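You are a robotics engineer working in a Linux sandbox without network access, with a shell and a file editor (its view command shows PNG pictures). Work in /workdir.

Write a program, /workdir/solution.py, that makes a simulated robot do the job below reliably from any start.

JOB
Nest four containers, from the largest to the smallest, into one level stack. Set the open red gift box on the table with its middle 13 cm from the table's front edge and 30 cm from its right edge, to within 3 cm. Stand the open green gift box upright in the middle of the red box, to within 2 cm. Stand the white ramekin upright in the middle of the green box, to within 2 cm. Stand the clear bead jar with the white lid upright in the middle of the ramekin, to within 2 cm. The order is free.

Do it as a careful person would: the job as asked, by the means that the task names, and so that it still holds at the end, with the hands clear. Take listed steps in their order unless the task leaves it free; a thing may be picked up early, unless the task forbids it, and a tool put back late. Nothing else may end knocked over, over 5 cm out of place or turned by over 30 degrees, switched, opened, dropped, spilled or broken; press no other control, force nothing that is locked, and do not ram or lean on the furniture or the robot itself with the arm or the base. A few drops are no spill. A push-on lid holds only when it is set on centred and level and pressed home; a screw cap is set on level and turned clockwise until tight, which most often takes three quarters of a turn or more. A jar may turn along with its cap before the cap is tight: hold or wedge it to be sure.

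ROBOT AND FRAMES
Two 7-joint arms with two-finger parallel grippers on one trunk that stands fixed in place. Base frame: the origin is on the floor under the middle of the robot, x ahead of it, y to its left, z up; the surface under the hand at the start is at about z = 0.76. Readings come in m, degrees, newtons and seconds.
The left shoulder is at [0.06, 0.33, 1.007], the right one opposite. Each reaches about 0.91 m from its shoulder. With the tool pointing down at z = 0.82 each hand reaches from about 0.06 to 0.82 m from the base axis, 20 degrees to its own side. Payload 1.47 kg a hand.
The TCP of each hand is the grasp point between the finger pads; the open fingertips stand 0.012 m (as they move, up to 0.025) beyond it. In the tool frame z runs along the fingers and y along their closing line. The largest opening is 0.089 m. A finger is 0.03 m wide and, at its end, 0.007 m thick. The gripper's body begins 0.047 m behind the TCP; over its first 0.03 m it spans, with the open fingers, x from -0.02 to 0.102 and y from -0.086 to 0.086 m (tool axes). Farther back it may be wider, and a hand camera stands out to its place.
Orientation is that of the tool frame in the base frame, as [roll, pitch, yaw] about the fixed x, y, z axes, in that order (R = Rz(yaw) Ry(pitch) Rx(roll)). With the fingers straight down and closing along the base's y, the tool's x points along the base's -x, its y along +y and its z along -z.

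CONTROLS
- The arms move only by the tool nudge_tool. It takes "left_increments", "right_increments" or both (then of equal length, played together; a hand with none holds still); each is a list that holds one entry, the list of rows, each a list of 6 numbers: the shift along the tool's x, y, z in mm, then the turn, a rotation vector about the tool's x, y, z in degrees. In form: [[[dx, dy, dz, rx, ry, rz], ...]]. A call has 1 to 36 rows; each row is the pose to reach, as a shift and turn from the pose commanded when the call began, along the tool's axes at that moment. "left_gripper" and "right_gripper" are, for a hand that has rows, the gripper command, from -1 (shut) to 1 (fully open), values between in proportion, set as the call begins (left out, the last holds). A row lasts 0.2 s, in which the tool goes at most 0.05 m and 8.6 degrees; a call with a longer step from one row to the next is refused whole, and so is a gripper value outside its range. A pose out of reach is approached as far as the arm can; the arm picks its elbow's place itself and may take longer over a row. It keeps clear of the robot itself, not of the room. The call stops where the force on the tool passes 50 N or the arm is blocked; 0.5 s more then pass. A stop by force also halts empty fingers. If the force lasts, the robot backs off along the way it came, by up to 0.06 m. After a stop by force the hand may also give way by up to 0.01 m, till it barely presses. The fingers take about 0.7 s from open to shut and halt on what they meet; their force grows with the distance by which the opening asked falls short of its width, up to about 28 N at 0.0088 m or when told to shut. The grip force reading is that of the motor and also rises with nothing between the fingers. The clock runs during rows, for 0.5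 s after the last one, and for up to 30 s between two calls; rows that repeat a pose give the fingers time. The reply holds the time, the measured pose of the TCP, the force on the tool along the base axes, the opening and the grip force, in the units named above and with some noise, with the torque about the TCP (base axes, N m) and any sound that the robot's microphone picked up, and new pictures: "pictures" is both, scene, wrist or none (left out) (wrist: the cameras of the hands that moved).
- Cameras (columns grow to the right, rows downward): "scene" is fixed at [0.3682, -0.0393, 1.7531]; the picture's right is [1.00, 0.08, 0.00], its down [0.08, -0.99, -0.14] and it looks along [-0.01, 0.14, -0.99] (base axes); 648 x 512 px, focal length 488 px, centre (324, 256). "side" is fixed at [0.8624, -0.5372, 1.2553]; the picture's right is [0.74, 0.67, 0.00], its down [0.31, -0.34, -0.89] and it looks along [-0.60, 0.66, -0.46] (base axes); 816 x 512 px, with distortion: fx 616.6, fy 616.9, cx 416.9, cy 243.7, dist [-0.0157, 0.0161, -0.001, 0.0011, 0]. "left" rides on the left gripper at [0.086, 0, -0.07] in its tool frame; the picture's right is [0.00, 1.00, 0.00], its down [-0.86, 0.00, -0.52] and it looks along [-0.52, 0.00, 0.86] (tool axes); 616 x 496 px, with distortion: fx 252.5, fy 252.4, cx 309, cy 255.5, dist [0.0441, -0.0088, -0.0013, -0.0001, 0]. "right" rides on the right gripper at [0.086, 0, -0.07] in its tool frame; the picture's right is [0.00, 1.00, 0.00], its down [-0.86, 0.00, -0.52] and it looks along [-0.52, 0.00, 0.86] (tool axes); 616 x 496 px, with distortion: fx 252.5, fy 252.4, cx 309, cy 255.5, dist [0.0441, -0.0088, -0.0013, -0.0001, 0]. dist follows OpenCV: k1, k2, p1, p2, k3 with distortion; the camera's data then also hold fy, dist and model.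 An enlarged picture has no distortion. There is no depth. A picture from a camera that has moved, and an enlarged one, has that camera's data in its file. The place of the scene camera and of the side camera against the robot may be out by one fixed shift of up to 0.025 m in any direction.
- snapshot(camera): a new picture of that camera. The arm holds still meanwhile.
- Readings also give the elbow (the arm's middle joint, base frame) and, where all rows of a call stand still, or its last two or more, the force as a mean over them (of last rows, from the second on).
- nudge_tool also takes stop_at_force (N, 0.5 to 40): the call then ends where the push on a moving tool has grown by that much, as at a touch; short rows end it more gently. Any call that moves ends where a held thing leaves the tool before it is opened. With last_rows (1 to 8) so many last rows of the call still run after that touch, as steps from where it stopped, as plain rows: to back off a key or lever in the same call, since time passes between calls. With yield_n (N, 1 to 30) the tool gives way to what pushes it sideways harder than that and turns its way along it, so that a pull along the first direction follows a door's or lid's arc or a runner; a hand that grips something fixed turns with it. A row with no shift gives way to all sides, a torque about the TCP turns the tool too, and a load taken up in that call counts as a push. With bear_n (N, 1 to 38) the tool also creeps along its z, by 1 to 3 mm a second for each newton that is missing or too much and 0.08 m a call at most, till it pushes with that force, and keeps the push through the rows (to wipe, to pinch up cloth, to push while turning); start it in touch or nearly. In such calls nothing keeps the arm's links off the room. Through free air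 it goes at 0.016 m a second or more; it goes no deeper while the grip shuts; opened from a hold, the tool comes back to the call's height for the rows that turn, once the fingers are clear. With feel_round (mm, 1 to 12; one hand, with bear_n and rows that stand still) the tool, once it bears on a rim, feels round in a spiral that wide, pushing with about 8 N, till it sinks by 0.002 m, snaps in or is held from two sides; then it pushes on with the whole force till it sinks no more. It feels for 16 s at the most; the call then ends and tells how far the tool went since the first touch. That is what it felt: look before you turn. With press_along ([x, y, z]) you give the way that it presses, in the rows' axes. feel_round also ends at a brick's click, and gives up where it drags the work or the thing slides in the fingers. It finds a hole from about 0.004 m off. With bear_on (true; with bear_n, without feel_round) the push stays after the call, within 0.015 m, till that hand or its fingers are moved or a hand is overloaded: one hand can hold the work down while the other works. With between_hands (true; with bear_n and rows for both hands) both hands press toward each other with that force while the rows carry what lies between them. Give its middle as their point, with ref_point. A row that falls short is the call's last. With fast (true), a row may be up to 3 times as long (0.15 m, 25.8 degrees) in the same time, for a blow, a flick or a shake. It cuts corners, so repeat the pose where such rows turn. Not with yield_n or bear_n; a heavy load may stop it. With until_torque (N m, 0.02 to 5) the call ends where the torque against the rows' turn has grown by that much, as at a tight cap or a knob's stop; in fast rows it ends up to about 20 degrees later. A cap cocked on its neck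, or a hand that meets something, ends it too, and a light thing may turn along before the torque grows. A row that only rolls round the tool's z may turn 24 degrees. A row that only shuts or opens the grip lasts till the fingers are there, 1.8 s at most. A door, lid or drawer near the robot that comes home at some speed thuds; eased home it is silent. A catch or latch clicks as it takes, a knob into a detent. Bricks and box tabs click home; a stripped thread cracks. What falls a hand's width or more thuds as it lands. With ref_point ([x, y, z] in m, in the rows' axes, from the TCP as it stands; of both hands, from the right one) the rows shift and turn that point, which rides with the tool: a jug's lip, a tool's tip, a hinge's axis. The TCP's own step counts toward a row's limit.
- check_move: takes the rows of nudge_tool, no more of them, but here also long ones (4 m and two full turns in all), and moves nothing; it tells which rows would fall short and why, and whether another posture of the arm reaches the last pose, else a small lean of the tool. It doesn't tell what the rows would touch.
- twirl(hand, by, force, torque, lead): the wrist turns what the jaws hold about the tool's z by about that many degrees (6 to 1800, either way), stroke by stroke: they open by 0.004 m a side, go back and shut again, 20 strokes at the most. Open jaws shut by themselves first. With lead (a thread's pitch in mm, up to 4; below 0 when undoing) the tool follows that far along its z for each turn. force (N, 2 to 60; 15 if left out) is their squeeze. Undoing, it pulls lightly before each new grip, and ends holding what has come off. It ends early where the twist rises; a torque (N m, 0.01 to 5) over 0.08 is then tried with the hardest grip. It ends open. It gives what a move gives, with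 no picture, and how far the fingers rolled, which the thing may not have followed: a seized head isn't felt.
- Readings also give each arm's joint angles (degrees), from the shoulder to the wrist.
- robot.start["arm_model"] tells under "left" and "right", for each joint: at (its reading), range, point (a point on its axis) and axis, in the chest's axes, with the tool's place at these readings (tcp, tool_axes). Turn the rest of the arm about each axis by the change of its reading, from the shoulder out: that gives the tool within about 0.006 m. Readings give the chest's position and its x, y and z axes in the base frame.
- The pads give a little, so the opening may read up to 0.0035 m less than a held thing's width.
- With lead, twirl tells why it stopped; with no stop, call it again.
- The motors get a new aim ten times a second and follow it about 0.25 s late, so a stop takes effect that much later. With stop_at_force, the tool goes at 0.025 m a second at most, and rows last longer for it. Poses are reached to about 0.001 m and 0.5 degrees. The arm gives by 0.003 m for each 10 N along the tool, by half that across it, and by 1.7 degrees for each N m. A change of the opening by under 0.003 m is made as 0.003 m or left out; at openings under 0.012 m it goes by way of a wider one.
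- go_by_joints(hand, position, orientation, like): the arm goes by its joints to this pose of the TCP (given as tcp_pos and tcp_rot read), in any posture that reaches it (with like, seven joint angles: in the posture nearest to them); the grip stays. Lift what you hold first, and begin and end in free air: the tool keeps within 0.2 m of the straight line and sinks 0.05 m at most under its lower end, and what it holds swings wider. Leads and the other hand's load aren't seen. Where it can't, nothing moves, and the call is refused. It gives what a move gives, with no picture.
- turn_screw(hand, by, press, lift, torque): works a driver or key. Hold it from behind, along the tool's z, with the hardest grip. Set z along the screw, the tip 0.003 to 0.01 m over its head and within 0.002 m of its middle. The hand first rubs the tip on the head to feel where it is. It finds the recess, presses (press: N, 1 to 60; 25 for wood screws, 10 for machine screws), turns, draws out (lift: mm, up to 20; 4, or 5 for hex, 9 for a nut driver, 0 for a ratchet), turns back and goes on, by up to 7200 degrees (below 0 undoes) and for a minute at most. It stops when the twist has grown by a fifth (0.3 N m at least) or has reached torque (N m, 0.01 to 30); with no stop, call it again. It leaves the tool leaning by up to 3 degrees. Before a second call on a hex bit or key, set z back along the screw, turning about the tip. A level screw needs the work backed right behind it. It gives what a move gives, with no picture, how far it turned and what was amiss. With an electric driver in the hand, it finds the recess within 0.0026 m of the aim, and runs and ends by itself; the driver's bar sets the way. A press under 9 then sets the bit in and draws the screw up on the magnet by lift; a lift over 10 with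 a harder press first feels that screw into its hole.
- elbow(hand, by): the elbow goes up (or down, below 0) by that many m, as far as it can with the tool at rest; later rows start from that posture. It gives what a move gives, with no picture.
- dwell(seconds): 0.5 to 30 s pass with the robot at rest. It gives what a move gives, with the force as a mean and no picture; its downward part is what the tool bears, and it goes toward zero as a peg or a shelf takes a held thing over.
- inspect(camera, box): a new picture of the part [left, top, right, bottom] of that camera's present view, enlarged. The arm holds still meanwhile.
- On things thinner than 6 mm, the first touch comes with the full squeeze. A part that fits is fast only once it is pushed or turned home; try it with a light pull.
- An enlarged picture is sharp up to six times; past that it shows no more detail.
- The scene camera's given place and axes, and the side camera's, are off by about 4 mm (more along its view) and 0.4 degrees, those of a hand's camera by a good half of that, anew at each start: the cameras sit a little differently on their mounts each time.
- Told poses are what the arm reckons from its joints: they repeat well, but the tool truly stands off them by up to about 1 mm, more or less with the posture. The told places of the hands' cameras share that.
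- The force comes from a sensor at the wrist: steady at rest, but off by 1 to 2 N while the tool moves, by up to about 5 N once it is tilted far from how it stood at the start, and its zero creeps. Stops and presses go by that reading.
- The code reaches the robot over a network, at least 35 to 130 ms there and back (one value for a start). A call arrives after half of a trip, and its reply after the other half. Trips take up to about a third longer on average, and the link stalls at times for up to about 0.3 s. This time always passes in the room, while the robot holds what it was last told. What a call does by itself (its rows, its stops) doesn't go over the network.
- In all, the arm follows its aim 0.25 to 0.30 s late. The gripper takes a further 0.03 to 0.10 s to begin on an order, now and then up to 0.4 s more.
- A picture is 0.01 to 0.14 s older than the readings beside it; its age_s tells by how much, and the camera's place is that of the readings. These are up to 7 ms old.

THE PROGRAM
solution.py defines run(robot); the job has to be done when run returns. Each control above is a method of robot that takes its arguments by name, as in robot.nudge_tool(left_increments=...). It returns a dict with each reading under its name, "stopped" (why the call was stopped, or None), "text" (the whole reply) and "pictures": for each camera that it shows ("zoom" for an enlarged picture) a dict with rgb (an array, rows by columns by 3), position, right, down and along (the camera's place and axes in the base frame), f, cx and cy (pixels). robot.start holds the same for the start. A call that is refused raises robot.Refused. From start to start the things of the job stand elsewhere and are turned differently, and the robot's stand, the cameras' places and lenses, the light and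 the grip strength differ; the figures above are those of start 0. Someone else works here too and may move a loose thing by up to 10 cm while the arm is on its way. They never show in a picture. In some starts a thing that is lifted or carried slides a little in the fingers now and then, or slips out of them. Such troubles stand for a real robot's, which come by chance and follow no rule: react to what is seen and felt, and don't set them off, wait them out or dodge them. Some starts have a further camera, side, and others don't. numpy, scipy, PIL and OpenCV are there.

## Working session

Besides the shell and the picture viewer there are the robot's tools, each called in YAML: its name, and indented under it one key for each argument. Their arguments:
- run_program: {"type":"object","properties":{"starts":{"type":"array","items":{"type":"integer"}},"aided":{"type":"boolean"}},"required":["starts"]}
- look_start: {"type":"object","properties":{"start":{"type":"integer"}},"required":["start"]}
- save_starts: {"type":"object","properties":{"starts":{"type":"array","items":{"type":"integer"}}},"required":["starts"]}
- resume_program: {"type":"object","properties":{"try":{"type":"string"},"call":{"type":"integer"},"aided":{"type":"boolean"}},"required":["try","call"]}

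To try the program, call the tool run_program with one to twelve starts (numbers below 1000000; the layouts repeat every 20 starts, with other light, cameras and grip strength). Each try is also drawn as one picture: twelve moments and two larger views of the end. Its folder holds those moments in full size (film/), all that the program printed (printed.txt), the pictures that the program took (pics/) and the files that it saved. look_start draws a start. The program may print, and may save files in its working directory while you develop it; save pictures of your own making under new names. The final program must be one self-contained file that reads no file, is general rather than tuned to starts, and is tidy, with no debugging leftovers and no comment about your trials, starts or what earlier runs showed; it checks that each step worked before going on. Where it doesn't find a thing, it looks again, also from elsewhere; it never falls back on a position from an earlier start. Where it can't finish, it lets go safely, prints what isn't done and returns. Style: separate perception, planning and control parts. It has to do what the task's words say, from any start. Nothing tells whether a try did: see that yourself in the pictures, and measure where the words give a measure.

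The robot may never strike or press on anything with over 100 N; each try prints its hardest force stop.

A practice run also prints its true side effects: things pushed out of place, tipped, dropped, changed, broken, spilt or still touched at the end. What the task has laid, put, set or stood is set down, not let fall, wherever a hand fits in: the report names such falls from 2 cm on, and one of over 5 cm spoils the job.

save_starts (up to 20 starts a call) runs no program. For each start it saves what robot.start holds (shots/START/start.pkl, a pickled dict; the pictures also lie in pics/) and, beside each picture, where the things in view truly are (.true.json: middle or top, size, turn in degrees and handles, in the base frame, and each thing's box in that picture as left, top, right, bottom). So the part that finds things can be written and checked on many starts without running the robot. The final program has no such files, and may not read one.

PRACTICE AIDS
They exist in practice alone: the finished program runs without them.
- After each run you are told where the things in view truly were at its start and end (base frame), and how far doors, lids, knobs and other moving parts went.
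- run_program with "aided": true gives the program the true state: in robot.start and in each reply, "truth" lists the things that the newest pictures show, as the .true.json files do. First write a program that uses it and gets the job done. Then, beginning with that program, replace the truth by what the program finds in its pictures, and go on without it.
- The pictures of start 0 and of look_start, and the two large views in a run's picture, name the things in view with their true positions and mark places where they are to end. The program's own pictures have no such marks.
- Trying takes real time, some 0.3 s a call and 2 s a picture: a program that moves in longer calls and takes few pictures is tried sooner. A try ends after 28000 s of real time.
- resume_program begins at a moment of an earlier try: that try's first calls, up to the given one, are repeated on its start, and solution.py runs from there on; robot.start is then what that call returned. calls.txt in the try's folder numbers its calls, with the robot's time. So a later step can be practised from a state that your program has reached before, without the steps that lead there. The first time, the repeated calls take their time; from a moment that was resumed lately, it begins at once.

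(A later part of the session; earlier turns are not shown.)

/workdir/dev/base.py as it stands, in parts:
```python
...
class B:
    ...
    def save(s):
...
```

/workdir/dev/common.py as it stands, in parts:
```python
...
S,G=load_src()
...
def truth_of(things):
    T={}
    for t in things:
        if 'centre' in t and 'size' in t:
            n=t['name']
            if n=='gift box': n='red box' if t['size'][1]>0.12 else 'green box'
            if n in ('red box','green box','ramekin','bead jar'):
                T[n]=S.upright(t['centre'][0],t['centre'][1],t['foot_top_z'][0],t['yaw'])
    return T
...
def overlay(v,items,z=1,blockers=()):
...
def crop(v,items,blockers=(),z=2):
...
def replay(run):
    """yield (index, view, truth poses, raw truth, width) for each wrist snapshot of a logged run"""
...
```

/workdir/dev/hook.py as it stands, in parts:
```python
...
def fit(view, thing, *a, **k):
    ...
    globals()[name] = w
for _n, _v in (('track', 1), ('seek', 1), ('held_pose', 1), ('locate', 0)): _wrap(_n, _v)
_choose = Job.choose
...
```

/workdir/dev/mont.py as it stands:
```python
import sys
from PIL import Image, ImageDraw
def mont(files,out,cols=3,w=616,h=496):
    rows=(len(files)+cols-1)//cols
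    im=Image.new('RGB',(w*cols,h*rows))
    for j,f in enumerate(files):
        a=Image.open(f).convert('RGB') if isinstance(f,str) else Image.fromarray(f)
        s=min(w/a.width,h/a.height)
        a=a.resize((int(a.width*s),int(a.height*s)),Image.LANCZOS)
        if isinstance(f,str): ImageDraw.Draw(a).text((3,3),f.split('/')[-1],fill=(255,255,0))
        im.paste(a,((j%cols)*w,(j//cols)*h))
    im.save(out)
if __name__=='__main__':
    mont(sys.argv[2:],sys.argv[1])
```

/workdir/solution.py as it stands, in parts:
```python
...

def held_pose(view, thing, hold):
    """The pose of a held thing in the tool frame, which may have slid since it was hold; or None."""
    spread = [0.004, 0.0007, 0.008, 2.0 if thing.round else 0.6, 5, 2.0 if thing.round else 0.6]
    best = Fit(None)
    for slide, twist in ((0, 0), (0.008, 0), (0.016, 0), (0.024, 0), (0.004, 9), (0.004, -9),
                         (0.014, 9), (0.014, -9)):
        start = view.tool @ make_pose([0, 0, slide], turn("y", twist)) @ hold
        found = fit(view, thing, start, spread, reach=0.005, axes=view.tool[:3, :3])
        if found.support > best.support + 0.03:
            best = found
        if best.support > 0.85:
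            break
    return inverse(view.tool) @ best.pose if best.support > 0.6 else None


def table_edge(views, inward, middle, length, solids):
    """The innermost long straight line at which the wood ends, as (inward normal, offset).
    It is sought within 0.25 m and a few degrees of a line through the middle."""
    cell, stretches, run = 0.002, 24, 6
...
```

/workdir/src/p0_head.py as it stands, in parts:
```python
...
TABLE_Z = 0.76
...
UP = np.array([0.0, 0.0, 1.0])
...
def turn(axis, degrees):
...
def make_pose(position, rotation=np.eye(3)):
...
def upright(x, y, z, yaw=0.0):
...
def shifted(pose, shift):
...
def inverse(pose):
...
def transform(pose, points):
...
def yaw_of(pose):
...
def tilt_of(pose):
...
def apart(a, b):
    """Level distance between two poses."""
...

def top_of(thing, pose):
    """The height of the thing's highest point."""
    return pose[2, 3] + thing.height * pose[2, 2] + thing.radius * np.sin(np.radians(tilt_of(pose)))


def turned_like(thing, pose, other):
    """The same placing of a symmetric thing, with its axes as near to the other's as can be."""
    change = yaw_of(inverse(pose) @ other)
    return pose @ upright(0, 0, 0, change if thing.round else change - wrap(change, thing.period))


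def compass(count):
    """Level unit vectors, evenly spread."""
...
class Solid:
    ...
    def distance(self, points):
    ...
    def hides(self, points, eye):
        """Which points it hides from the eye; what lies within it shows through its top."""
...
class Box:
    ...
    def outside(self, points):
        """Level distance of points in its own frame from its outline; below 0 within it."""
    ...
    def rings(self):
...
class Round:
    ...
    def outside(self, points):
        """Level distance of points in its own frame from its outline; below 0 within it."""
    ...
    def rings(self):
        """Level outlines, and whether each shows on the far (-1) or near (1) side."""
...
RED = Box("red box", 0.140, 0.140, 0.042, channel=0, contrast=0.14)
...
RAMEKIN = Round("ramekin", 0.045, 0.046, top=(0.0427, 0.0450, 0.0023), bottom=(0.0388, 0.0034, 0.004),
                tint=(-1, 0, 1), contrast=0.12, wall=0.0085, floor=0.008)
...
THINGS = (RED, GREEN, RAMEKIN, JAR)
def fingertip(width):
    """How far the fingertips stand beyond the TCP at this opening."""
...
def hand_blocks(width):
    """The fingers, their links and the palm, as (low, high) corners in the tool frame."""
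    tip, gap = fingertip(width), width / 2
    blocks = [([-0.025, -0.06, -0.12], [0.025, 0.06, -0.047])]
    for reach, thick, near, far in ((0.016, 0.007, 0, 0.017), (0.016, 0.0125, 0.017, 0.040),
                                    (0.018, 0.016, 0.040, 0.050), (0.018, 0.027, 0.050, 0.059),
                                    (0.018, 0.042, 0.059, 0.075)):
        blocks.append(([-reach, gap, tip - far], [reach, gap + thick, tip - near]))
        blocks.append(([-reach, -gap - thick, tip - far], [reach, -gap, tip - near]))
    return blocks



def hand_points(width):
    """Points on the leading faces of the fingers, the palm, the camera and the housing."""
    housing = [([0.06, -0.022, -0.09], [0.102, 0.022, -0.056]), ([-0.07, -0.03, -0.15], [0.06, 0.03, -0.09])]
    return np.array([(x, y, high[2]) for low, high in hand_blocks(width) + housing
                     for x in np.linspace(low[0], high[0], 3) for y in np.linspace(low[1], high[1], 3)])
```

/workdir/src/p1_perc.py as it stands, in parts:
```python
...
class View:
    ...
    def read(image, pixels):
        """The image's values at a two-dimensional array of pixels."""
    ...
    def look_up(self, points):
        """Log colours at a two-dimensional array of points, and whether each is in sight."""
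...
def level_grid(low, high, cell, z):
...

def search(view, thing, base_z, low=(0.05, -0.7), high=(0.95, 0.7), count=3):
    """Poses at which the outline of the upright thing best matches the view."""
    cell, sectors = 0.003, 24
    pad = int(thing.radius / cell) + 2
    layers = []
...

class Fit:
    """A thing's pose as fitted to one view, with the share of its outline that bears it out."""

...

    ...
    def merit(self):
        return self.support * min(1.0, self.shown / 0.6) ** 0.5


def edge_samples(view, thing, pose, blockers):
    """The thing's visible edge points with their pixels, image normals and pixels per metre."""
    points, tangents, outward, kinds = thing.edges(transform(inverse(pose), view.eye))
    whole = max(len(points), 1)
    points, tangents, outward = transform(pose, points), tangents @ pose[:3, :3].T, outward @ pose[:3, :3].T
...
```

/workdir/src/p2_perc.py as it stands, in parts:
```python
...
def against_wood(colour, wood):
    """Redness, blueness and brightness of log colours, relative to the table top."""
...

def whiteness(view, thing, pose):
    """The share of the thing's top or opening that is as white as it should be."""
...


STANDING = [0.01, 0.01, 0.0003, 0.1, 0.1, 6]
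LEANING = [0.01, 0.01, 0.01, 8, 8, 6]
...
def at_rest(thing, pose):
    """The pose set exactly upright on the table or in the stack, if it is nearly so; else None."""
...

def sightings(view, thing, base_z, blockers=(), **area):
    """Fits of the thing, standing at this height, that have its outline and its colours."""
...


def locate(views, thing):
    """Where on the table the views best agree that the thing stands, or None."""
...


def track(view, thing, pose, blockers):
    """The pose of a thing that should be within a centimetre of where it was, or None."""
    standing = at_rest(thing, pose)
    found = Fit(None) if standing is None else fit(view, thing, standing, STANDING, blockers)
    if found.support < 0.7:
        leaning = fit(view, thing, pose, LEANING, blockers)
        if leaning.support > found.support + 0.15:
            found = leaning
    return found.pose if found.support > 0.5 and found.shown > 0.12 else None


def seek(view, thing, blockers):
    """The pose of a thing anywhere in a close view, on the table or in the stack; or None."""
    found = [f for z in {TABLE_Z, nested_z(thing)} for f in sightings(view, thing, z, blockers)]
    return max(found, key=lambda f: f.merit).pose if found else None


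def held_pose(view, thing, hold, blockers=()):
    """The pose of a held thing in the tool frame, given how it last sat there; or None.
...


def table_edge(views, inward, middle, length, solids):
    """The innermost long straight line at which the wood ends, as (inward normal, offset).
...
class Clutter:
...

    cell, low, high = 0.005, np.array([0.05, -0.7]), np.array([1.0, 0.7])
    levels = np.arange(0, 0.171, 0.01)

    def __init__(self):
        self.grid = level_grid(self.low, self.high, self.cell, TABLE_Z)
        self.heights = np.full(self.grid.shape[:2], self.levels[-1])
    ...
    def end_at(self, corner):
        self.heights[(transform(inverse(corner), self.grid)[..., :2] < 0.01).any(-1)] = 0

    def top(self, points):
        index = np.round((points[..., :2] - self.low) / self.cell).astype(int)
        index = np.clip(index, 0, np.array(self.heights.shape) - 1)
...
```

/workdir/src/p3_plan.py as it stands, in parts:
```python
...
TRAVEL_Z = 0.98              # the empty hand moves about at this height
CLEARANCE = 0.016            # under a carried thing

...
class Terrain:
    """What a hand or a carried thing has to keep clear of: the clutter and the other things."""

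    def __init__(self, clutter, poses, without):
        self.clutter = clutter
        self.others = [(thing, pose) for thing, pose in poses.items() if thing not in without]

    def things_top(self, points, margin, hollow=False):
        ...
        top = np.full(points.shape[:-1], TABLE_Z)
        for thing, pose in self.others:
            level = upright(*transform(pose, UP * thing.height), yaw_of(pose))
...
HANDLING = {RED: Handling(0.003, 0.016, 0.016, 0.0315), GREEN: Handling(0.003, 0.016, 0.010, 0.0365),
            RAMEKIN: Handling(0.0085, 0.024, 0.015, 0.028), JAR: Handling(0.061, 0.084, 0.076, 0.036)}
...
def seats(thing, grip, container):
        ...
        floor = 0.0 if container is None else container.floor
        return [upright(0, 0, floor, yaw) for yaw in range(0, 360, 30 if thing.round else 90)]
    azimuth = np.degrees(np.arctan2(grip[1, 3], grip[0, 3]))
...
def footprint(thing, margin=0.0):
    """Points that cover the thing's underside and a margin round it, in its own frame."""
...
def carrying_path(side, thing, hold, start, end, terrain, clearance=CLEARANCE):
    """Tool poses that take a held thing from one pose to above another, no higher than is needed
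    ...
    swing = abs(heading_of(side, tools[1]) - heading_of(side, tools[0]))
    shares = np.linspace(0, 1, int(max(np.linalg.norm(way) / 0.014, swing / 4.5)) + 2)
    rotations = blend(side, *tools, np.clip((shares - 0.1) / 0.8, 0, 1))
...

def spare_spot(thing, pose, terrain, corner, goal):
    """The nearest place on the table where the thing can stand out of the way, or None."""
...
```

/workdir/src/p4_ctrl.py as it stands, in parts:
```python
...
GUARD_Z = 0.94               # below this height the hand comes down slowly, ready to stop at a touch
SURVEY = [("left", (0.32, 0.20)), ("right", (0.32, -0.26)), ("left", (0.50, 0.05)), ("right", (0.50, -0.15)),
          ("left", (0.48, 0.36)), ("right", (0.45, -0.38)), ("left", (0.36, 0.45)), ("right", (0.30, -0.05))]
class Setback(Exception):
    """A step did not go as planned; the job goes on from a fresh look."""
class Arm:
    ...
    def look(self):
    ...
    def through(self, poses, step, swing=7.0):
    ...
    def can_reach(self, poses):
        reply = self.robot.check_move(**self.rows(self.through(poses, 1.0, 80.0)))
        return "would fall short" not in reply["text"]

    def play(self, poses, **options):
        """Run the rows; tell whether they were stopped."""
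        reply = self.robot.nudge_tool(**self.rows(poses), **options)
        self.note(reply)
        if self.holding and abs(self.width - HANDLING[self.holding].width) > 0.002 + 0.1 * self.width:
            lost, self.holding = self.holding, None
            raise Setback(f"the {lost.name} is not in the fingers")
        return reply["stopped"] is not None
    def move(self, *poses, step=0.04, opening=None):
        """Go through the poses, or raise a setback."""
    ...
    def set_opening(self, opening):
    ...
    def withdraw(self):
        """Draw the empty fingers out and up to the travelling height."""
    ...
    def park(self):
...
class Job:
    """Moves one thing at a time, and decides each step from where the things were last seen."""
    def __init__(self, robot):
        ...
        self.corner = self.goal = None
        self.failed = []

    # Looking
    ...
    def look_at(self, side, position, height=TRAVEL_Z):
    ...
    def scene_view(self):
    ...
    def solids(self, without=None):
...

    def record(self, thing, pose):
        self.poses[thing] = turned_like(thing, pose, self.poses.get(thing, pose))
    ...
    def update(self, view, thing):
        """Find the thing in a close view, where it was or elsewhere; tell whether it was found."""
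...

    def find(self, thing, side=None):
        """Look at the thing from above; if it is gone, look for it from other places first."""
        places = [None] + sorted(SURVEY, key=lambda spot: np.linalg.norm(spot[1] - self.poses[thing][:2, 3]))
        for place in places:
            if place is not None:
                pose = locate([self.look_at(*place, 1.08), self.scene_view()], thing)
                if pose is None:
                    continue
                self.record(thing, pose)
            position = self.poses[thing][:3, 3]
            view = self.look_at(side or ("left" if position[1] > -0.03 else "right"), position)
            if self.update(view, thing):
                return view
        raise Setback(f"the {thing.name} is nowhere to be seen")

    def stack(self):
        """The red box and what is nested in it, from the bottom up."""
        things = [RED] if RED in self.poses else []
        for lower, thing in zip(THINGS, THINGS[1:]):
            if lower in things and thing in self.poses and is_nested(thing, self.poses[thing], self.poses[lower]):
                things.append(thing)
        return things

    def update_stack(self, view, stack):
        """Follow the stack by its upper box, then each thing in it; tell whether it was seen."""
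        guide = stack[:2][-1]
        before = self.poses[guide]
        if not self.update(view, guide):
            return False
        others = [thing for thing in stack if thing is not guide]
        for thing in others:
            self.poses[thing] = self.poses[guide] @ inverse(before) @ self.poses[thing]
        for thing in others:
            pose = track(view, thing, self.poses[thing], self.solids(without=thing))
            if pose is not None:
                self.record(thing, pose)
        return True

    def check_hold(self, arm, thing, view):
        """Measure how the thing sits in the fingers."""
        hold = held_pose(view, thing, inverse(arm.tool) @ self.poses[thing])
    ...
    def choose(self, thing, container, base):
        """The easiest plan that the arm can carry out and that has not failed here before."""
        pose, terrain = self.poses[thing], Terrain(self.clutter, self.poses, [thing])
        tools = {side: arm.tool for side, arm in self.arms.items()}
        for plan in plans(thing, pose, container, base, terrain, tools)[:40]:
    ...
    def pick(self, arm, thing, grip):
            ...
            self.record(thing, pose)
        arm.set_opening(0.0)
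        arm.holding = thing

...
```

View /tmp/a.png

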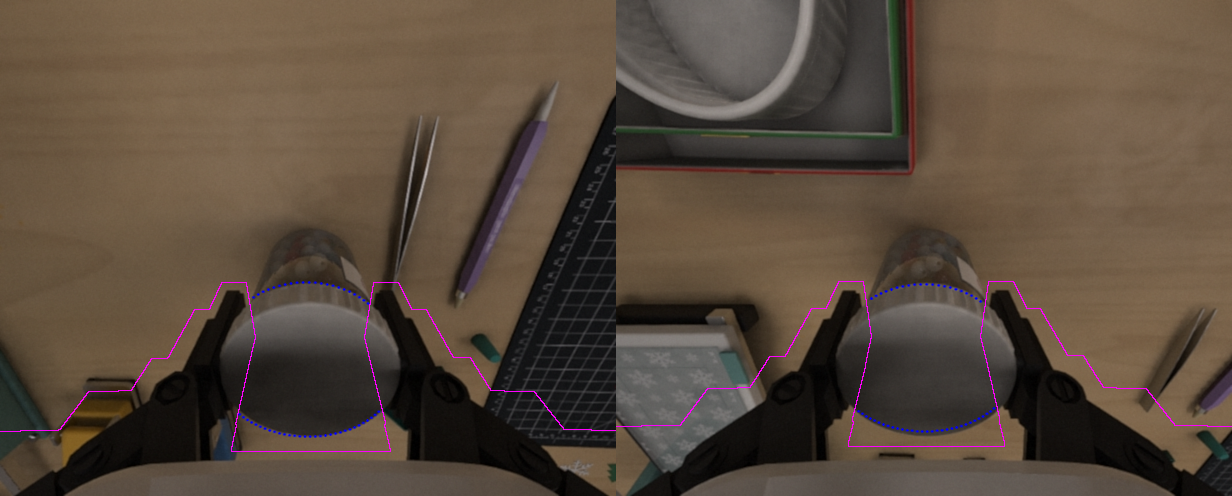

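```bash
cd /workdir/dev && sed -n 128,140p ../runs/006_start5/debug.txt | cut -c1-200; python - <<'EOF'
from common import *
ims=[]
for run,idx in (('006_start5',(77,79)),):
  for i,mk,T,raw,w in replay(run):
    if i in idx:
        v=mk(); P=T['bead jar']
        ims.append(crop(v,[(S.JAR,P)],z=3))
        for dx in (-0.006,-0.003,0,0.003,0.006):
            f=S.fit(v,S.JAR,S.shifted(P,[dx,0,0]),S.STANDING); print(i,dx,round(f.support,2),((f.pose-P)[:3,3]*1000).round(1))
        if i==77: ims.append(crop(v,[(S.JAR,S.upright(0.6469,0.1236,0.76))],z=3))
from PIL import Image
h=max(i.shape[0] for i in ims)
Image.fromarray(np.hstack([np.pad(i,((0,h-i.shape[0]),(0,0),(0,0))) for i in ims])).save('/tmp/a.png')
EOF
```

```text
   track green box: [0.3904, -0.0976, 0.765] yaw 90.2 tilt 2.4 TRUE [0.387, -0.099] z0.764 yaw -90.0 tilt 0
      fit s0.48 v0.57 c0.28 [0.3841, -0.0981, 0.76] yaw -0.0 tilt 0.0
      fit s0.49 v0.57 c0.23 [0.3859, -0.0984, 0.7604] yaw -0.1 tilt 2.8
   track red box: None TRUE [0.383, -0.099] z0.76 yaw 90.0 tilt 0
      fit s1.00 v1.00 c0.02 [0.3895, -0.1008, 0.7679] yaw 0.1 tilt 0.0
   track ramekin: [0.3895, -0.1008, 0.7679] yaw 0.1 tilt 0.0 TRUE [0.388, -0.101] z0.768 yaw -92.0 tilt 0
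t120 right n11 g1.0 -> [0.3402, -0.4796, 1.0525] [-179.7, 0.1, 151.9] w0.0887 F[0.1, 0.2, 0.1] 
t124 left n14 g1.0 -> [0.6659, 0.1262, 0.98] [180.0, 0.0, 179.8] w0.0887 F[0.0, 0.0, 0.0] 
picture 72 {'camera': 'left'}
      fit s0.84 v1.00 c0.41 [0.6423, 0.124, 0.7599] yaw 0.0 tilt 0.0
   track bead jar: [0.6423, 0.124, 0.7599] yaw 0.0 tilt 0.0 TRUE [0.641, 0.123] z0.76 yaw -170.0 tilt 0
check every row is in reach
PLAN bead jar left cost 0.02 heading 0 lean 0 goal [0.383, -0.0985, 0.76] yaw 0.1 tilt 0.0
77 -0.006 0.83 [ 0.8  0.6 -0.4]
77 -0.003 0.83 [ 0.8  0.6 -0.4]
77 0 0.83 [ 0.8  0.6 -0.4]
77 0.003 0.43 [ 5.9  0.6 -0. ]
77 0.006 0.43 [ 5.9  0.6 -0. ]
79 -0.006 0.96 [ 0.2  0.8 -0.7]
79 -0.003 0.96 [ 0.2  0.8 -0.7]
79 0 0.96 [ 0.2  0.8 -0.7]
79 0.003 0.96 [ 0.2  0.8 -0.7]
79 0.006 0.44 [7.  0.6 0. ]
```

View /tmp/a.png

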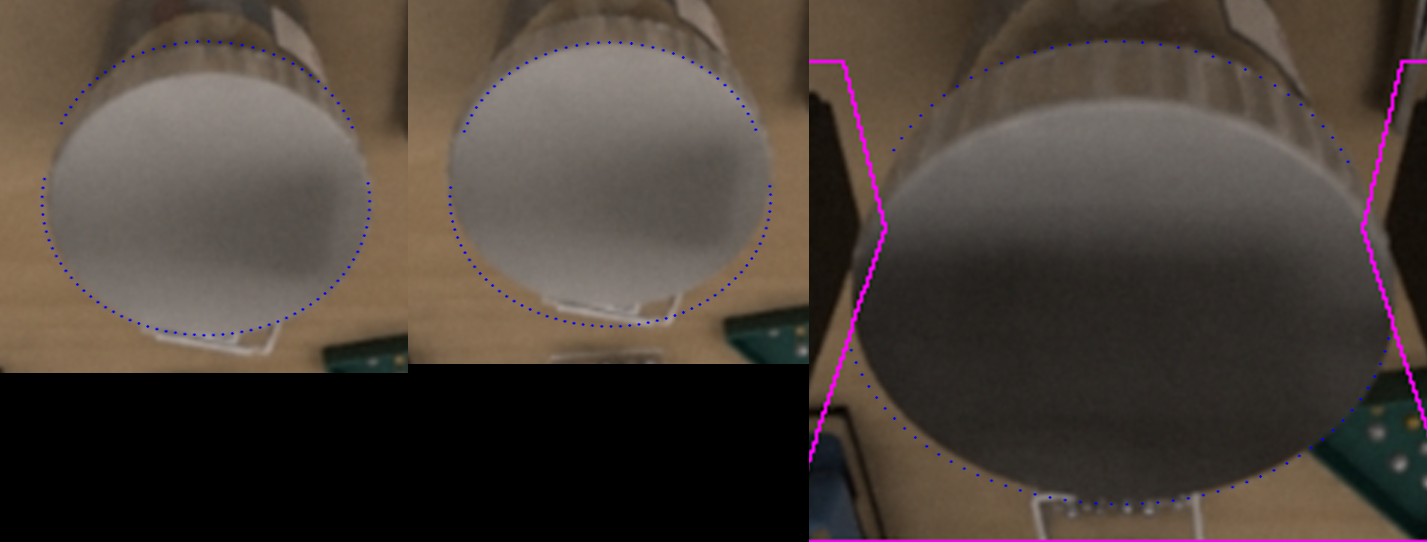

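```bash
cd /workdir && cp -r src /tmp/src_ctx2 && python - <<'EOF'
import re
def sub(path, old, new, n=1):
    s=open(path).read(); assert s.count(old)>=1, (path, old[:60]); open(path,'w').write(s.replace(old,new) if n==0 else s.replace(old,new,n))
P='src/p2_perc.py'
s=open(P).read()
a=s.index('def track('); b=s.index('def seek(')
s=s[:a]+'''def track(view, thing, pose, blockers):
    """The pose of a thing that should be within a centimetre of where it was, or None."""
    standing, found = at_rest(thing, pose), Fit(None)
    for shift in [] if standing is None else [np.zeros(3), *0.005 * compass(4)]:
        tried = fit(view, thing, shifted(standing, shift), STANDING, blockers)
        found = tried if tried.support > found.support else found
        if found.support > 0.8:
            break
    if found.support < 0.7:
        leaning = fit(view, thing, pose, LEANING, blockers)
        if leaning.support > found.support + 0.15:
            found = leaning
    return found.pose if found.support > 0.5 and found.shown > 0.12 else None


'''+s[b:]
a=s.index('def held_pose('); b=s.index('def table_edge(')
s=s[:a]+'''def held_pose(view, thing, hold):
    """The pose of a held thing in the tool frame, given how it last sat there; or None.
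    It may since have slid along the pads or swung about the line on which they close."""
    rock = 2.0 if thing is RAMEKIN else 0.6
    spread = [0.004, 0.0007, 0.008, rock, 4.0 if thing is RAMEKIN else 1.0, rock]
    best = Fit(None)
    for swing in (0, 8, -8, 16, -16):
        for slide in (0, 0.007, -0.007, 0.014, 0.021, 0.028):
            start = view.tool @ make_pose([0, 0, slide], turn("y", swing)) @ hold
            found = fit(view, thing, start, spread, reach=0.005, axes=view.tool[:3, :3])
            if found.evidence > best.evidence * (1.5 if swing else 1.05):
                best = found
        if best.support > 0.8:
            break
    return None if best.pose is None else inverse(view.tool) @ best.pose


'''+s[b:]
s=s.replace('''        self.heights[(transform(inverse(corner), self.grid)[..., :2] < 0.01).any(-1)] = 0''','''        """Nothing stands in the air in front of the table."""
        self.heights[transform(inverse(corner), self.grid)[..., 0] < 0.01] = 0''')
open(P,'w').write(s)
sub('src/p1_perc.py','''        return self.support * min(1.0, self.shown / 0.6) ** 0.5
''','''        return self.support * min(1.0, self.shown / 0.6) ** 0.5

    @property
    def evidence(self):
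        """How much more of the outline was found than chance would give."""
        return self.shown * max(0.0, self.support - 0.6)
''')
EOF
cd dev && python t14.py 005 006
```

```text
006_start1 28 red box [ 2.4 -0.1 -7.9] 0.2
006_start5 42 green box [-0.7 -0.7 -3.2] 0.3
006_start5 42 green box [-0.7 -0.7 -3.2] 0.4
006_start7 42 green box [ 2.  -0.2 -9. ] 0.3
006_start7 42 green box [ 2.  -0.2 -9. ] 0.3
red box 34 [-0.02 -0.09 -0.27] [0.6  0.25 1.53] [2.4 0.6 7.9]
green box 60 [ 0.18  0.02 -0.97] [0.77 0.46 1.65] [2.  0.9 9. ]
ramekin 48 [-0.02 -0.02 -0.31] [0.47 0.38 0.46] [1.2 0.7 1.5]
bead jar 60 [-0.73  0.25  0.25] [0.74 0.67 0.83] [2.3 1.3 2. ]
0.05875086784362793
```

```bash
cd /workdir/dev && python - <<'EOF'
from common import *
ims=[]
for run,idx,th in (('006_start1',28,S.RED),('006_start7',42,S.GREEN)):
  for i,mk,T,raw,w in replay(run):
    if i==idx:
        v=mk(); true=S.inverse(v.tool)@T[th.name]; print(true[:3,3].round(4))
        ims.append(overlay(v,[(th,T[th.name])],1))
        for sl in (-0.014,-0.007,0,0.007,0.014):
            f=S.fit(v,th,v.tool@S.shifted(true,[0,0,sl]),[0.004, 0.0007, 0.008,0.6,1,0.6],reach=0.005,axes=v.tool[:3,:3])
            print(run,sl,round(f.support,2),round(f.shown,2),round(f.evidence,3),((S.inverse(v.tool)@f.pose-true)[:3,3]*1000).round(1))
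from PIL import Image
Image.fromarray(np.hstack(ims)).save('/tmp/a.png')
EOF
```

```text
[-0.0005  0.069   0.0342]
006_start1 -0.014 1.0 0.14 0.056 [  3.1  -0.1 -10.1]
006_start1 -0.007 1.0 0.16 0.064 [ 1.6 -0.  -4.9]
006_start1 0 0.94 0.19 0.067 [ 0.4  0.  -0.4]
006_start1 0.007 0.63 0.33 0.008 [-2.4  0.1 10.2]
006_start1 0.014 0.61 0.35 0.003 [-3.4  0.1 13.8]
[-0.0008 -0.0491  0.059 ]
006_start7 -0.014 0.89 0.38 0.111 [  4.5  -0.2 -17.4]
006_start7 -0.007 0.89 0.44 0.129 [ 2.  -0.2 -9. ]
006_start7 0 0.89 0.5 0.144 [ 0.1 -0.2 -2.5]
006_start7 0.007 0.41 0.61 0.0 [-2.6 -0.2  7.8]
006_start7 0.014 0.42 0.63 0.0 [-3.5 -0.2 10.7]
```

View /tmp/a.png

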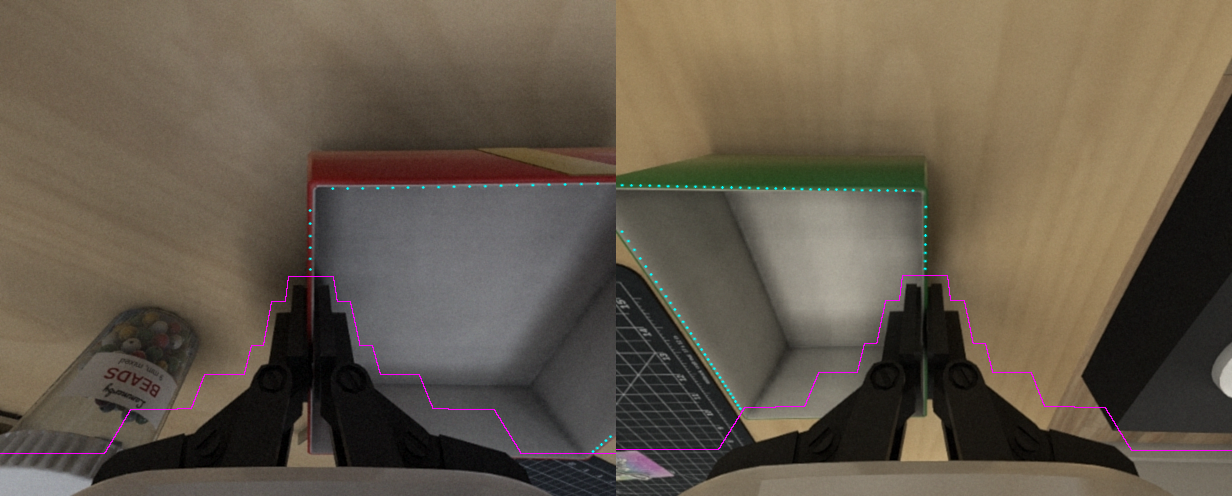

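```bash
cd /workdir && python - <<'EOF'
def sub(path, old, new):
    s=open(path).read(); assert s.count(old)==1, (path, s.count(old), old[:60]); open(path,'w').write(s.replace(old,new))
def between(path, a, b, new):
    s=open(path).read(); i=s.index(a); j=len(s) if b is None else s.index(b,i); open(path,'w').write(s[:i]+new+s[j:])
P1,P2,P3='src/p1_perc.py','src/p2_perc.py','src/p3_plan.py'
# search on any plane
between(P1,'def search(','class Fit:','''def search(view, thing, plane, low, high, count=3):
    """Poses on a part of the plane at which the thing's outline best matches the view, with their scores."""
    cell, sectors = 0.003, 24
    pad = int(thing.radius / cell) + 2
    eye = transform(inverse(plane), view.eye)
    layers = []
    for points, outward, side in thing.rings():
        grid = level_grid(np.array(low) - pad * cell, np.array(high) + pad * cell, cell, points[0, 2])
        colour, seen = view.look_up(transform(plane, grid))
        seen = ndimage.binary_erosion(seen)
        tint = cv2.GaussianBlur((colour @ thing.tint).astype(np.float32), (0, 0), 0.7)
        slope = np.stack(np.gradient(tint), -1)
        steep = np.linalg.norm(slope, axis=-1) + 1e-6
        maps = []
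        for out in compass(sectors)[:, :2]:
            match = np.clip(steep / 0.06, 0, 1) * np.clip((-(slope @ out) / steep - 0.75) / 0.15, 0, 1)
            shown = seen & (side * ((eye[:2] - grid[..., :2]) @ out) >= 0)
            maps.append(((match * shown).astype(np.float32), shown.astype(np.float32)))
        layers.append((points, outward, maps))
    rows, columns = np.array(grid.shape[:2]) - 2 * pad
    best, best_yaw = np.zeros((2, rows, columns), np.float32)
    for yaw in [0.0] if thing.round else np.arange(0, thing.period, 4.0):
        total, shown = np.zeros((2, rows, columns), np.float32)
        rotation = turn("z", yaw)
        for points, outward, maps in layers:
            corners = pad + np.round(points @ rotation.T / cell).astype(int)
            facing = np.arctan2(*(outward @ rotation.T).T[1::-1]) / (2 * np.pi)
            for (i, j, _), sector in zip(corners, np.round(facing * sectors).astype(int)):
                match, seen = maps[sector % sectors]
                total += match[i:i + rows, j:j + columns]
                shown += seen[i:i + rows, j:j + columns]
        score = total / np.maximum(shown, 0.75 * len(layers[0][0]))
        best_yaw[score > best] = yaw
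        best = np.maximum(best, score)
    peaks = np.argwhere((best == ndimage.maximum_filter(best, 9)) & (best > 0.35))
    peaks = sorted(peaks, key=lambda peak: -best[tuple(peak)])[:count]
    return [(plane @ upright(*grid[i + pad, j + pad, :2], 0, best_yaw[i, j]), best[i, j]) for i, j in peaks]


''')
between(P2,'def whiteness(','STANDING =','''def whiteness(view, thing, pose, blockers):
    """The share of the thing's top or opening that is as white as it should be."""
    reach = thing.radius if thing.round else np.r_[thing.half, 0]
    points = np.array([0.3, 0.55, 0.8])[:, None, None] * compass(16) * reach + UP * thing.height
    points = transform(pose, points.reshape(-1, 3))
    (colour,), (seen,) = view.look_up(points[None])
    for solid in blockers:
        seen &= ~solid.hides(points, view.eye) & (solid.distance(points) > 0)
    red, blue, bright = against_wood(colour[seen], view.wood)
    white = (red < -0.05) & (red > -0.22) & (blue > 0.11) & (blue < 0.34) & (bright > thing.darkest)
    return float(white.sum() / max(seen.sum(), 8))


''')
between(P2,'def sightings(','def locate(','''def is_credible(view, thing, found, blockers):
    """Whether a fit has the thing's outline and its colours."""
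    return (view.wood is not None and found.merit > (0.55 if thing.round else 0.38)
            and found.colour > thing.contrast and whiteness(view, thing, found.pose, blockers) > 0.88)


def sightings(view, thing, base_z, blockers=()):
    """Credible fits of the thing, standing upright at this height."""
    fits = [fit(view, thing, start, STANDING, blockers)
            for start, _ in search(view, thing, upright(0, 0, base_z), *WORKSPACE)]
    return [found for found in fits if is_credible(view, thing, found, blockers)]


''')
sub(P2,'''STANDING = [0.01''','''WORKSPACE = (0.05, -0.7), (0.95, 0.7)
STANDING = [0.01''')
sub(P2,'''    rock = 2.0 if thing is RAMEKIN else 0.6
    spread = [0.004, 0.0007, 0.008, rock, 4.0 if thing is RAMEKIN else 1.0, rock]
''','''    spread = [0.004, 0.0007, 0.008, 2, 4, 2] if thing is RAMEKIN else [0.001, 0.0007, 0.008, 0.6, 0.6, 0.6]
''')
sub(P2,'''def held_pose(''','''def seek_leaning(view, thing, place, blockers):
    """The pose of a thing that has come to rest near this place, leaning or on top of something; or None."""
    leans = [np.zeros(3)] + [np.radians(angle) * axis for angle, count in ((12, 6), (24, 12), (36, 16))
                             for axis in compass(count)]
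    starts = []
    for lean in Rotation.from_rotvec(leans).as_matrix():
        for offset in np.arange(-0.045, 0.07, 0.015):
            plane = make_pose(np.r_[place[:2], TABLE_Z + 0.02] + offset * lean[:, 2], lean)
            starts += [(pose, score) for pose, score in search(view, thing, plane, (-0.1, -0.1), (0.1, 0.1), 1)
                       if -0.01 < bottom_of(thing, pose) - TABLE_Z < 0.066]
    starts = sorted(starts, key=lambda start: -start[1])[:30]
    fits = [fit(view, thing, start, LEANING, blockers) for start, _ in starts]
    fits = [found for found in fits if found.support > 0.65 and is_credible(view, thing, found, blockers)
            and -0.006 < bottom_of(thing, found.pose) - TABLE_Z < 0.062]
    return max(fits, key=lambda found: found.evidence).pose if fits else None


def held_pose(''')
sub(P2,'''    cell, low, high = 0.005, np.array([0.05, -0.7]), np.array([1.0, 0.7])
''','''    cell = 0.005
''')
sub(P2,'''level_grid(self.low, self.high, self.cell, TABLE_Z)''','''level_grid(*WORKSPACE, self.cell, TABLE_Z)''')
sub(P2,'''(points[..., :2] - self.low)''','''(points[..., :2] - WORKSPACE[0])''')
P0='src/p0_head.py'
between(P0,'def top_of(','def turned_like(','''def overhang(thing, pose):
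    """How much higher or lower than its middle the edge of a leaning thing's underside is."""
    return thing.radius * np.linalg.norm(pose[2, :2]) if thing.round else np.abs(pose[2, :2]) @ thing.half


def top_of(thing, pose):
    return pose[2, 3] + thing.height * pose[2, 2] + overhang(thing, pose)


def bottom_of(thing, pose):
    return pose[2, 3] - overhang(thing, pose)


''')
sub(P0,'''    return blocks



def hand_points''','''    return blocks


def hand_points''')
sub(P0,'''for y in np.linspace(low[1], high[1], 3)])
''','''for y in np.linspace(low[1], high[1], 3)])

''')
# planning
sub(P3,"CLEARANCE = 0.016 ","CLEARANCE = 0.02  ")
sub(P3,'''range(0, 360, 30 if thing.round else 90)]''','''range(0, 360, 30 if thing.round else int(thing.period))]''')
sub(P3,'''    shares = np.linspace(0, 1, int(max(np.linalg.norm(way) / 0.014, swing / 4.5)) + 2)''','''    shares = np.linspace(0, 1, int(max(np.linalg.norm(way) / 0.014, (swing + tilt_of(start)) / 4.5)) + 2)''')
between(P3,'def spare_spot(',None,'''def is_free(thing, spot, terrain, corner, margin):
    """Whether there is bare table for the thing at this spot, with a margin all round."""
    points = transform(spot, footprint(thing, margin))
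    return transform(inverse(corner), points)[:, :2].min() > 0 and terrain.top(points, 0.0).max() <= TABLE_Z


def overlaps(thing, pose, other, other_pose, margin):
    """Whether, seen from above, the thing comes within the margin of the other one."""
    return other.outside(transform(inverse(other_pose) @ pose, footprint(thing))).min() < margin


def spare_spot(thing, pose, terrain, corner, goal):
    """The nearest pose on the table in which the thing can stand out of the way, or None."""
    places = transform(corner, level_grid((0.03, 0.03), (0.45, 0.9), 0.02, 0.0).reshape(-1, 3))
    for margin in (0.025, 0.01):
        for place in sorted(places, key=lambda p: np.linalg.norm(p - pose[:3, 3])):
            spot = upright(*place, yaw_of(pose))
            if is_free(thing, spot, terrain, corner, margin) and not overlaps(thing, spot, RED, goal, 0.03):
                return spot
    return None


def in_the_way(thing, poses, goal):
    """The smallest of the things that lie in or on this one or where it is to go, or None."""
    target, margin = (goal, 0.006) if thing is RED else (poses[RED], -0.006)
    for other in THINGS[:THINGS.index(thing):-1]:
        if other in poses and (overlaps(other, poses[other], thing, poses[thing], -0.006)
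                               or overlaps(other, poses[other], RED, target, margin)):
            return other
    return None


def engagement(thing, hold):
    """How far the fingertips reach down past the top of a thing so held."""
    return thing.height - transform(inverse(hold), UP * fingertip(HANDLING[thing].width))[2]


def is_placed(pose, goal):
    """Whether the red box stands level on the table, well within the distance allowed."""
    return at_rest(RED, pose) is not None and apart(pose, goal) < 0.021


def is_nested(thing, pose, container_pose):
    """Whether the thing stands upright in its container, well within the distance allowed."""
    return at_rest(thing, pose) is not None and apart(pose, container_pose) < 0.015
''')
P4='src/p4_ctrl.py'
sub(P4,'''        reply = self.robot.check_move(**self.rows(self.through(poses, 1.0, 80.0)))
        return "would fall short" not in reply["text"]
''','''        try:
            reply = self.robot.check_move(**self.rows(self.through(poses, 1.0, 80.0)))
        except self.robot.Refused:
            return False
        return "would fall short" not in reply["text"]
''')
sub(P4,'''        reply = self.robot.nudge_tool(**self.rows(poses), **options)
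''','''        try:
            reply = self.robot.nudge_tool(**self.rows(poses), **options)
        except self.robot.Refused as refusal:
            raise Setback(f"a move of the {self.side} hand was refused ({refusal})") from refusal
''')
sub(P4,'''        self.failed = []
''','''        self.failed = []         # tool poses at which a hand met something
        self.handled = None      # the thing and the side, from a grip until the thing is seen again
''')
between(P4,'    def find(self','    def check_hold(','''    def find(self, thing, side=None):
        """Look at the thing from above; if it is gone, look for it from other places first."""
        last = self.poses[thing][:3, 3]
        for place in [None] + sorted(SURVEY, key=lambda spot: np.linalg.norm(spot[1] - last[:2])):
            if place is not None:
                view = self.look_at(*place, 1.08)
                pose = locate([view, self.scene_view()], thing)
                if pose is None:
                    continue
                self.record(thing, pose)
            position = self.poses[thing][:3, 3]
            view = self.look_at(side or ("left" if position[1] > -0.03 else "right"), position)
            if self.update(view, thing):
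                return view
            pose = seek_leaning(view, thing, position, self.solids(without=thing))
            if pose is not None:
                self.record(thing, pose)
                return view
        raise Setback(f"the {thing.name} is nowhere to be seen")

    def stack(self):
        """The red box and what is nested in it, from the bottom up."""
        things = [RED] if RED in self.poses else []
        for lower, thing in zip(THINGS, THINGS[1:]):
            if lower in things and thing in self.poses and is_nested(thing, self.poses[thing], self.poses[lower]):
                things.append(thing)
        return things

    def update_stack(self, stack, view=None):
        """Follow the stack by its upper box, in this view or wherever it is, then each thing in it;
        tell whether it was seen."""
        guide = stack[:2][-1]
        before = self.poses[guide]
        if view is None:
            view = self.find(guide)
        elif not self.update(view, guide):
            return False
        others = [thing for thing in stack if thing is not guide]
        for thing in others:
            self.poses[thing] = self.poses[guide] @ inverse(before) @ self.poses[thing]
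        for thing in others:
            pose = track(view, thing, self.poses[thing], self.solids(without=thing))
            if pose is not None:
                self.record(thing, pose)
        return True

    def review(self):
        """See where the thing last handled has come to stand, and how the stack is."""
        thing, side = self.handled
        view = self.find(thing, side)
        stack = self.stack()
        if thing is not RED and not (thing in stack and self.update_stack(stack, view)):
            self.update_stack(stack)
        self.handled = None

''')
between(P4,'        arm.set_opening(0.0)\n',None,'''        self.handled = thing, arm.side
        arm.set_opening(0.0)
        arm.holding = thing

    def move_held(self, arm, move, *poses, **options):
        """Make a move of the arm and keep the held thing's pose in step with it."""
        thing = arm.holding
        hold = inverse(arm.tool) @ self.poses[thing]
        try:
            return move(*poses, **options)
        finally:
            pose = arm.tool @ hold
            self.poses[thing] = pose if arm.holding else upright(*pose[:2, 3], TABLE_Z, yaw_of(pose))

    def carry(self, arm, thing, target):
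        """Lift the thing and bring it above the target, checking the hold before each leg of the way."""
        self.move_held(arm, arm.move, shifted(arm.tool, UP * CLEARANCE), step=0.01)
        for gap in (RED.radius + thing.radius + 0.015, 0.0):
            if gap and apart(self.poses[thing], target) < gap + 0.04:
                continue
            hold = self.check_hold(arm, thing, arm.look())
            if engagement(thing, hold) < 0.012:
                raise Setback(f"the {thing.name} has slid down to the fingertips")
            path = carrying_path(arm.side, thing, hold, self.poses[thing], target, self.terrain(thing))
            self.move_held(arm, arm.move, *[tool for tool in path if apart(tool @ hold, target) >= gap], step=0.03)

    def line_up(self, arm, thing, container, seat):
        """Bring the held thing right above its seat in the container, as both are seen together."""
        for _ in range(4):
            view = arm.look()
            hold = self.check_hold(arm, thing, view)
            if not self.update_stack(THINGS[:THINGS.index(thing)], view):
                raise Setback(f"the {container.name} is no longer where it was")
            base = at_rest(container, self.poses[container])
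            if base is None:
                raise Setback(f"the {container.name} does not stand level")
            target = base @ seat
            above = shifted(target, UP * (top_of(container, self.poses[container]) + 0.012 - target[2, 3]))
            underside = footprint(thing)
            error = np.abs(transform(above, underside) - transform(self.poses[thing], underside))[:, :2].max()
            if error > 0.03:
                raise Setback(f"the {container.name} has been moved")
            self.move_held(arm, arm.move, above @ inverse(hold), step=0.01)
            if error < 0.003:
                break
        return target

    def lower(self, arm, thing, target):
        """Lower the held thing toward the target till it touches; tell whether it did."""
        hold = inverse(arm.tool) @ self.poses[thing]
        return self.move_held(arm, arm.feel, shifted(target, UP * -0.015) @ inverse(hold), force=4.0)

    def insert(self, arm, thing, container, seat):
        """Stand the held thing on the container's floor; where it meets the rim, line it up anew."""
        for _ in range(4):
            target = self.line_up(arm, thing, container, seat)
            height = arm.tool[2, 3]
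            touched = self.lower(arm, thing, target)
            if not touched or self.poses[thing][2, 3] > target[2, 3] + 0.008:
                self.check_hold(arm, thing, arm.look())
            if self.poses[thing][2, 3] < target[2, 3] + 0.012:
                return
            self.move_held(arm, arm.move, shifted(arm.tool, UP * max(height - arm.tool[2, 3], 0.01)), step=0.01)
        raise Setback(f"the {thing.name} does not go down into place")

    def let_go(self, arm, thing):
        arm.set_opening(HANDLING[thing].release)
        arm.withdraw()

    def put_aside(self, arm):
        """Stand what the hand holds on the table, right below or on the nearest free part, and let go."""
        thing = arm.holding
        pose, terrain = self.poses[thing], self.terrain(thing)
        below = upright(*pose[:2, 3], TABLE_Z, yaw_of(pose))
        spot = None
        if not is_free(thing, below, terrain, self.corner, 0.004):
            spot = spare_spot(thing, pose, terrain, self.corner, self.goal)
        if spot is not None:
            path = carrying_path(arm.side, thing, inverse(arm.tool) @ pose, pose, spot, terrain, 1.5 * CLEARANCE)
            self.move_held(arm, arm.move, *path, step=0.03)
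        self.lower(arm, thing, below if spot is None else spot)
        self.let_go(arm, thing)

    def transfer(self, thing, container, base):
        """Move the thing into the container at the base pose, or with no container onto the table there."""
        plan = self.choose(thing, container, base)
        arm = self.arms[plan.side]
        self.pick(arm, thing, plan.grip)
        self.carry(arm, thing, base @ plan.seat)
        if container is None:
            self.lower(arm, thing, base @ plan.seat)
        else:
            self.insert(arm, thing, container, plan.seat)
        self.let_go(arm, thing)

    def recover(self):
        """Bring both hands up and empty, after setting down what they hold."""
        for arm in self.arms.values():
            if arm.holding:
                self.put_aside(arm)
            if arm.tool[2, 3] < GUARD_Z and arm.width < 0.012:
                arm.set_opening(0.016)
            arm.withdraw()

    # The job

    def undone(self):
        """The things that are not known to be in their places."""
        placed = self.goal is not None and RED in self.poses and is_placed(self.poses[RED], self.goal)
        return [thing for thing in THINGS
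                if not placed or thing not in self.stack() or (self.handled and thing is self.handled[0])]

    def next_to_move(self):
        """The first thing that is not in place, or what is in its way; None if nothing more can be done."""
        undone = self.undone()
        if not undone or self.goal is None or undone[0] not in self.poses:
            return None
        return in_the_way(undone[0], self.poses, self.goal) or undone[0]

    def step(self):
        """Check the last move and make the next one; tell whether there was any left to make."""
        self.recover()
        if self.handled:
            self.review()
        thing = self.next_to_move()
        if thing is None:
            return False
        self.find(thing)
        if thing is not self.next_to_move():
            return True
        if thing is not self.undone()[0]:
            spot = spare_spot(thing, self.poses[thing], self.terrain(thing), self.corner, self.goal)
            if spot is None:
                raise Setback(f"there is no room to put the {thing.name} aside")
            self.transfer(thing, None, spot)
        elif thing is RED:
            self.transfer(RED, None, self.goal)
        else:
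            container = THINGS[THINGS.index(thing) - 1]
            self.transfer(thing, container, self.poses[container])
        return True

    def finish(self):
        self.recover()
        for arm in self.arms.values():
            arm.park()


def persist(action, attempts):
    """Repeat the action for as long as it meets setbacks or tells that there is more to do."""
    for _ in range(attempts):
        try:
            if not action():
                return
        except Setback as setback:
            print(f"Setback: {setback}.")


def run(robot):
    job = Job(robot)
    persist(job.survey, 3)
    persist(job.step, 30)
    persist(job.finish, 4)
    left = ", ".join(thing.name for thing in job.undone())
    print(f"Not in place: {left}." if left else "All four containers are nested in their place.")
''')
sub(P4,'''        pose, terrain = self.poses[thing], Terrain(self.clutter, self.poses, [thing])
        tools =''','''        pose, terrain = self.poses[thing], self.terrain(thing)
        tools =''')
sub(P4,'''    def record(self''','''    def terrain(self, without):
        return Terrain(self.clutter, {thing: pose for thing, pose in self.poses.items() if thing is not without})

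    def record(self''')
sub(P3,'''    def __init__(self, clutter, poses, without):
        self.clutter = clutter
        self.others = [(thing, pose) for thing, pose in poses.items() if thing not in without]
''','''    def __init__(self, clutter, poses):
        self.clutter, self.poses = clutter, poses
''')
sub(P3,"for thing, pose in self.others:","for thing, pose in self.poses.items():")
EOF
sed -i "s/for _n, _v in (('track', 1), ('seek', 1), ('held_pose', 1), ('locate', 0))/for _n, _v in (('track', 1), ('seek', 1), ('seek_leaning', 1), ('held_pose', 1), ('locate', 0))/" dev/hook.py
./build.sh dev; cd dev && python t14.py 005 006; python - <<'EOF'
from common import *
# is the goal free, and what would be in the way, in each layout
for i in range(20):
    s,V,T=start(i)
    th=sum([json.load(open(f))['things'] for f in glob.glob(f'/workdir/shots/{i}/pics/*.true.json')],[])
    strip=[t for t in th if 'strip' in t['name']][0]; c=strip.get('centre') or strip.get('top')
    goal=S.upright(c[0]-0.135+0.13,c[1]-0.9+0.3,0.76)
    P={t:T[t.name] for t in S.THINGS}
    w=S.in_the_way(S.RED,P,goal); print(i,w and w.name,[round(S.RED.outside(S.transform(S.inverse(goal)@P[t],S.footprint(t))).min(),3) for t in S.THINGS])
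EOF
```

```text
1424 solution.py
006_start5 42 green box [-0.7 -0.6 -3.3] 0.4
006_start5 42 green box [-0.7 -0.6 -3.3] 0.4
red box 34 [-0.04 -0.1  -0.11] [0.39 0.26 0.79] [0.8 0.6 1.5]
green box 60 [ 0.11  0.04 -0.67] [0.66 0.47 0.7 ] [1.4 0.9 3.3]
ramekin 48 [-0.02 -0.02 -0.31] [0.47 0.38 0.46] [1.2 0.7 1.5]
bead jar 60 [-0.42  0.23  0.14] [0.52 0.65 0.87] [1.5 1.3 2.4]
0.033780574798583984
0 None [np.float64(0.081), np.float64(0.273), np.float64(0.041), np.float64(0.185)]
1 None [np.float64(0.056), np.float64(0.292), np.float64(0.09), np.float64(0.131)]
2 None [np.float64(0.091), np.float64(0.254), np.float64(0.036), np.float64(0.146)]
3 None [np.float64(0.081), np.float64(0.247), np.float64(0.071), np.float64(0.183)]
4 None [np.float64(0.081), np.float64(0.249), np.float64(0.065), np.float64(0.1)]
5 None [np.float64(0.044), np.float64(0.258), np.float64(0.056), np.float64(0.164)]
6 None [np.float64(0.081), np.float64(0.283), np.float64(0.025), np.float64(0.202)]
7 None [np.float64(0.072), np.float64(0.256), np.float64(0.079), np.float64(0.1)]
8 None [np.float64(0.081), np.float64(0.254), np.float64(0.054), np.float64(0.121)]
9 None [np.float64(0.057), np.float64(0.285), np.float64(0.069), np.float64(0.147)]
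10 None [np.float64(0.046), np.float64(0.284), np.float64(0.073), np.float64(0.12)]
11 None [np.float64(0.065), np.float64(0.267), np.float64(0.087), np.float64(0.071)]
12 None [np.float64(0.05), np.float64(0.246), np.float64(0.052), np.float64(0.156)]
13 None [np.float64(0.081), np.float64(0.289), np.float64(0.039), np.float64(0.205)]
14 None [np.float64(0.068), np.float64(0.298), np.float64(0.072), np.float64(0.191)]
15 None [np.float64(0.081), np.float64(0.248), np.float64(0.056), np.float64(0.199)]
16 None [np.float64(0.081), np.float64(0.259), np.float64(0.035), np.float64(0.179)]
17 None [np.float64(0.042), np.float64(0.297), np.float64(0.077), np.float64(0.12)]
18 None [np.float64(0.07), np.float64(0.259), np.float64(0.042), np.float64(0.05)]Traceback (most recent call last):
  File "<stdin>", line 6, in <module>
IndexError: list index out of range
```

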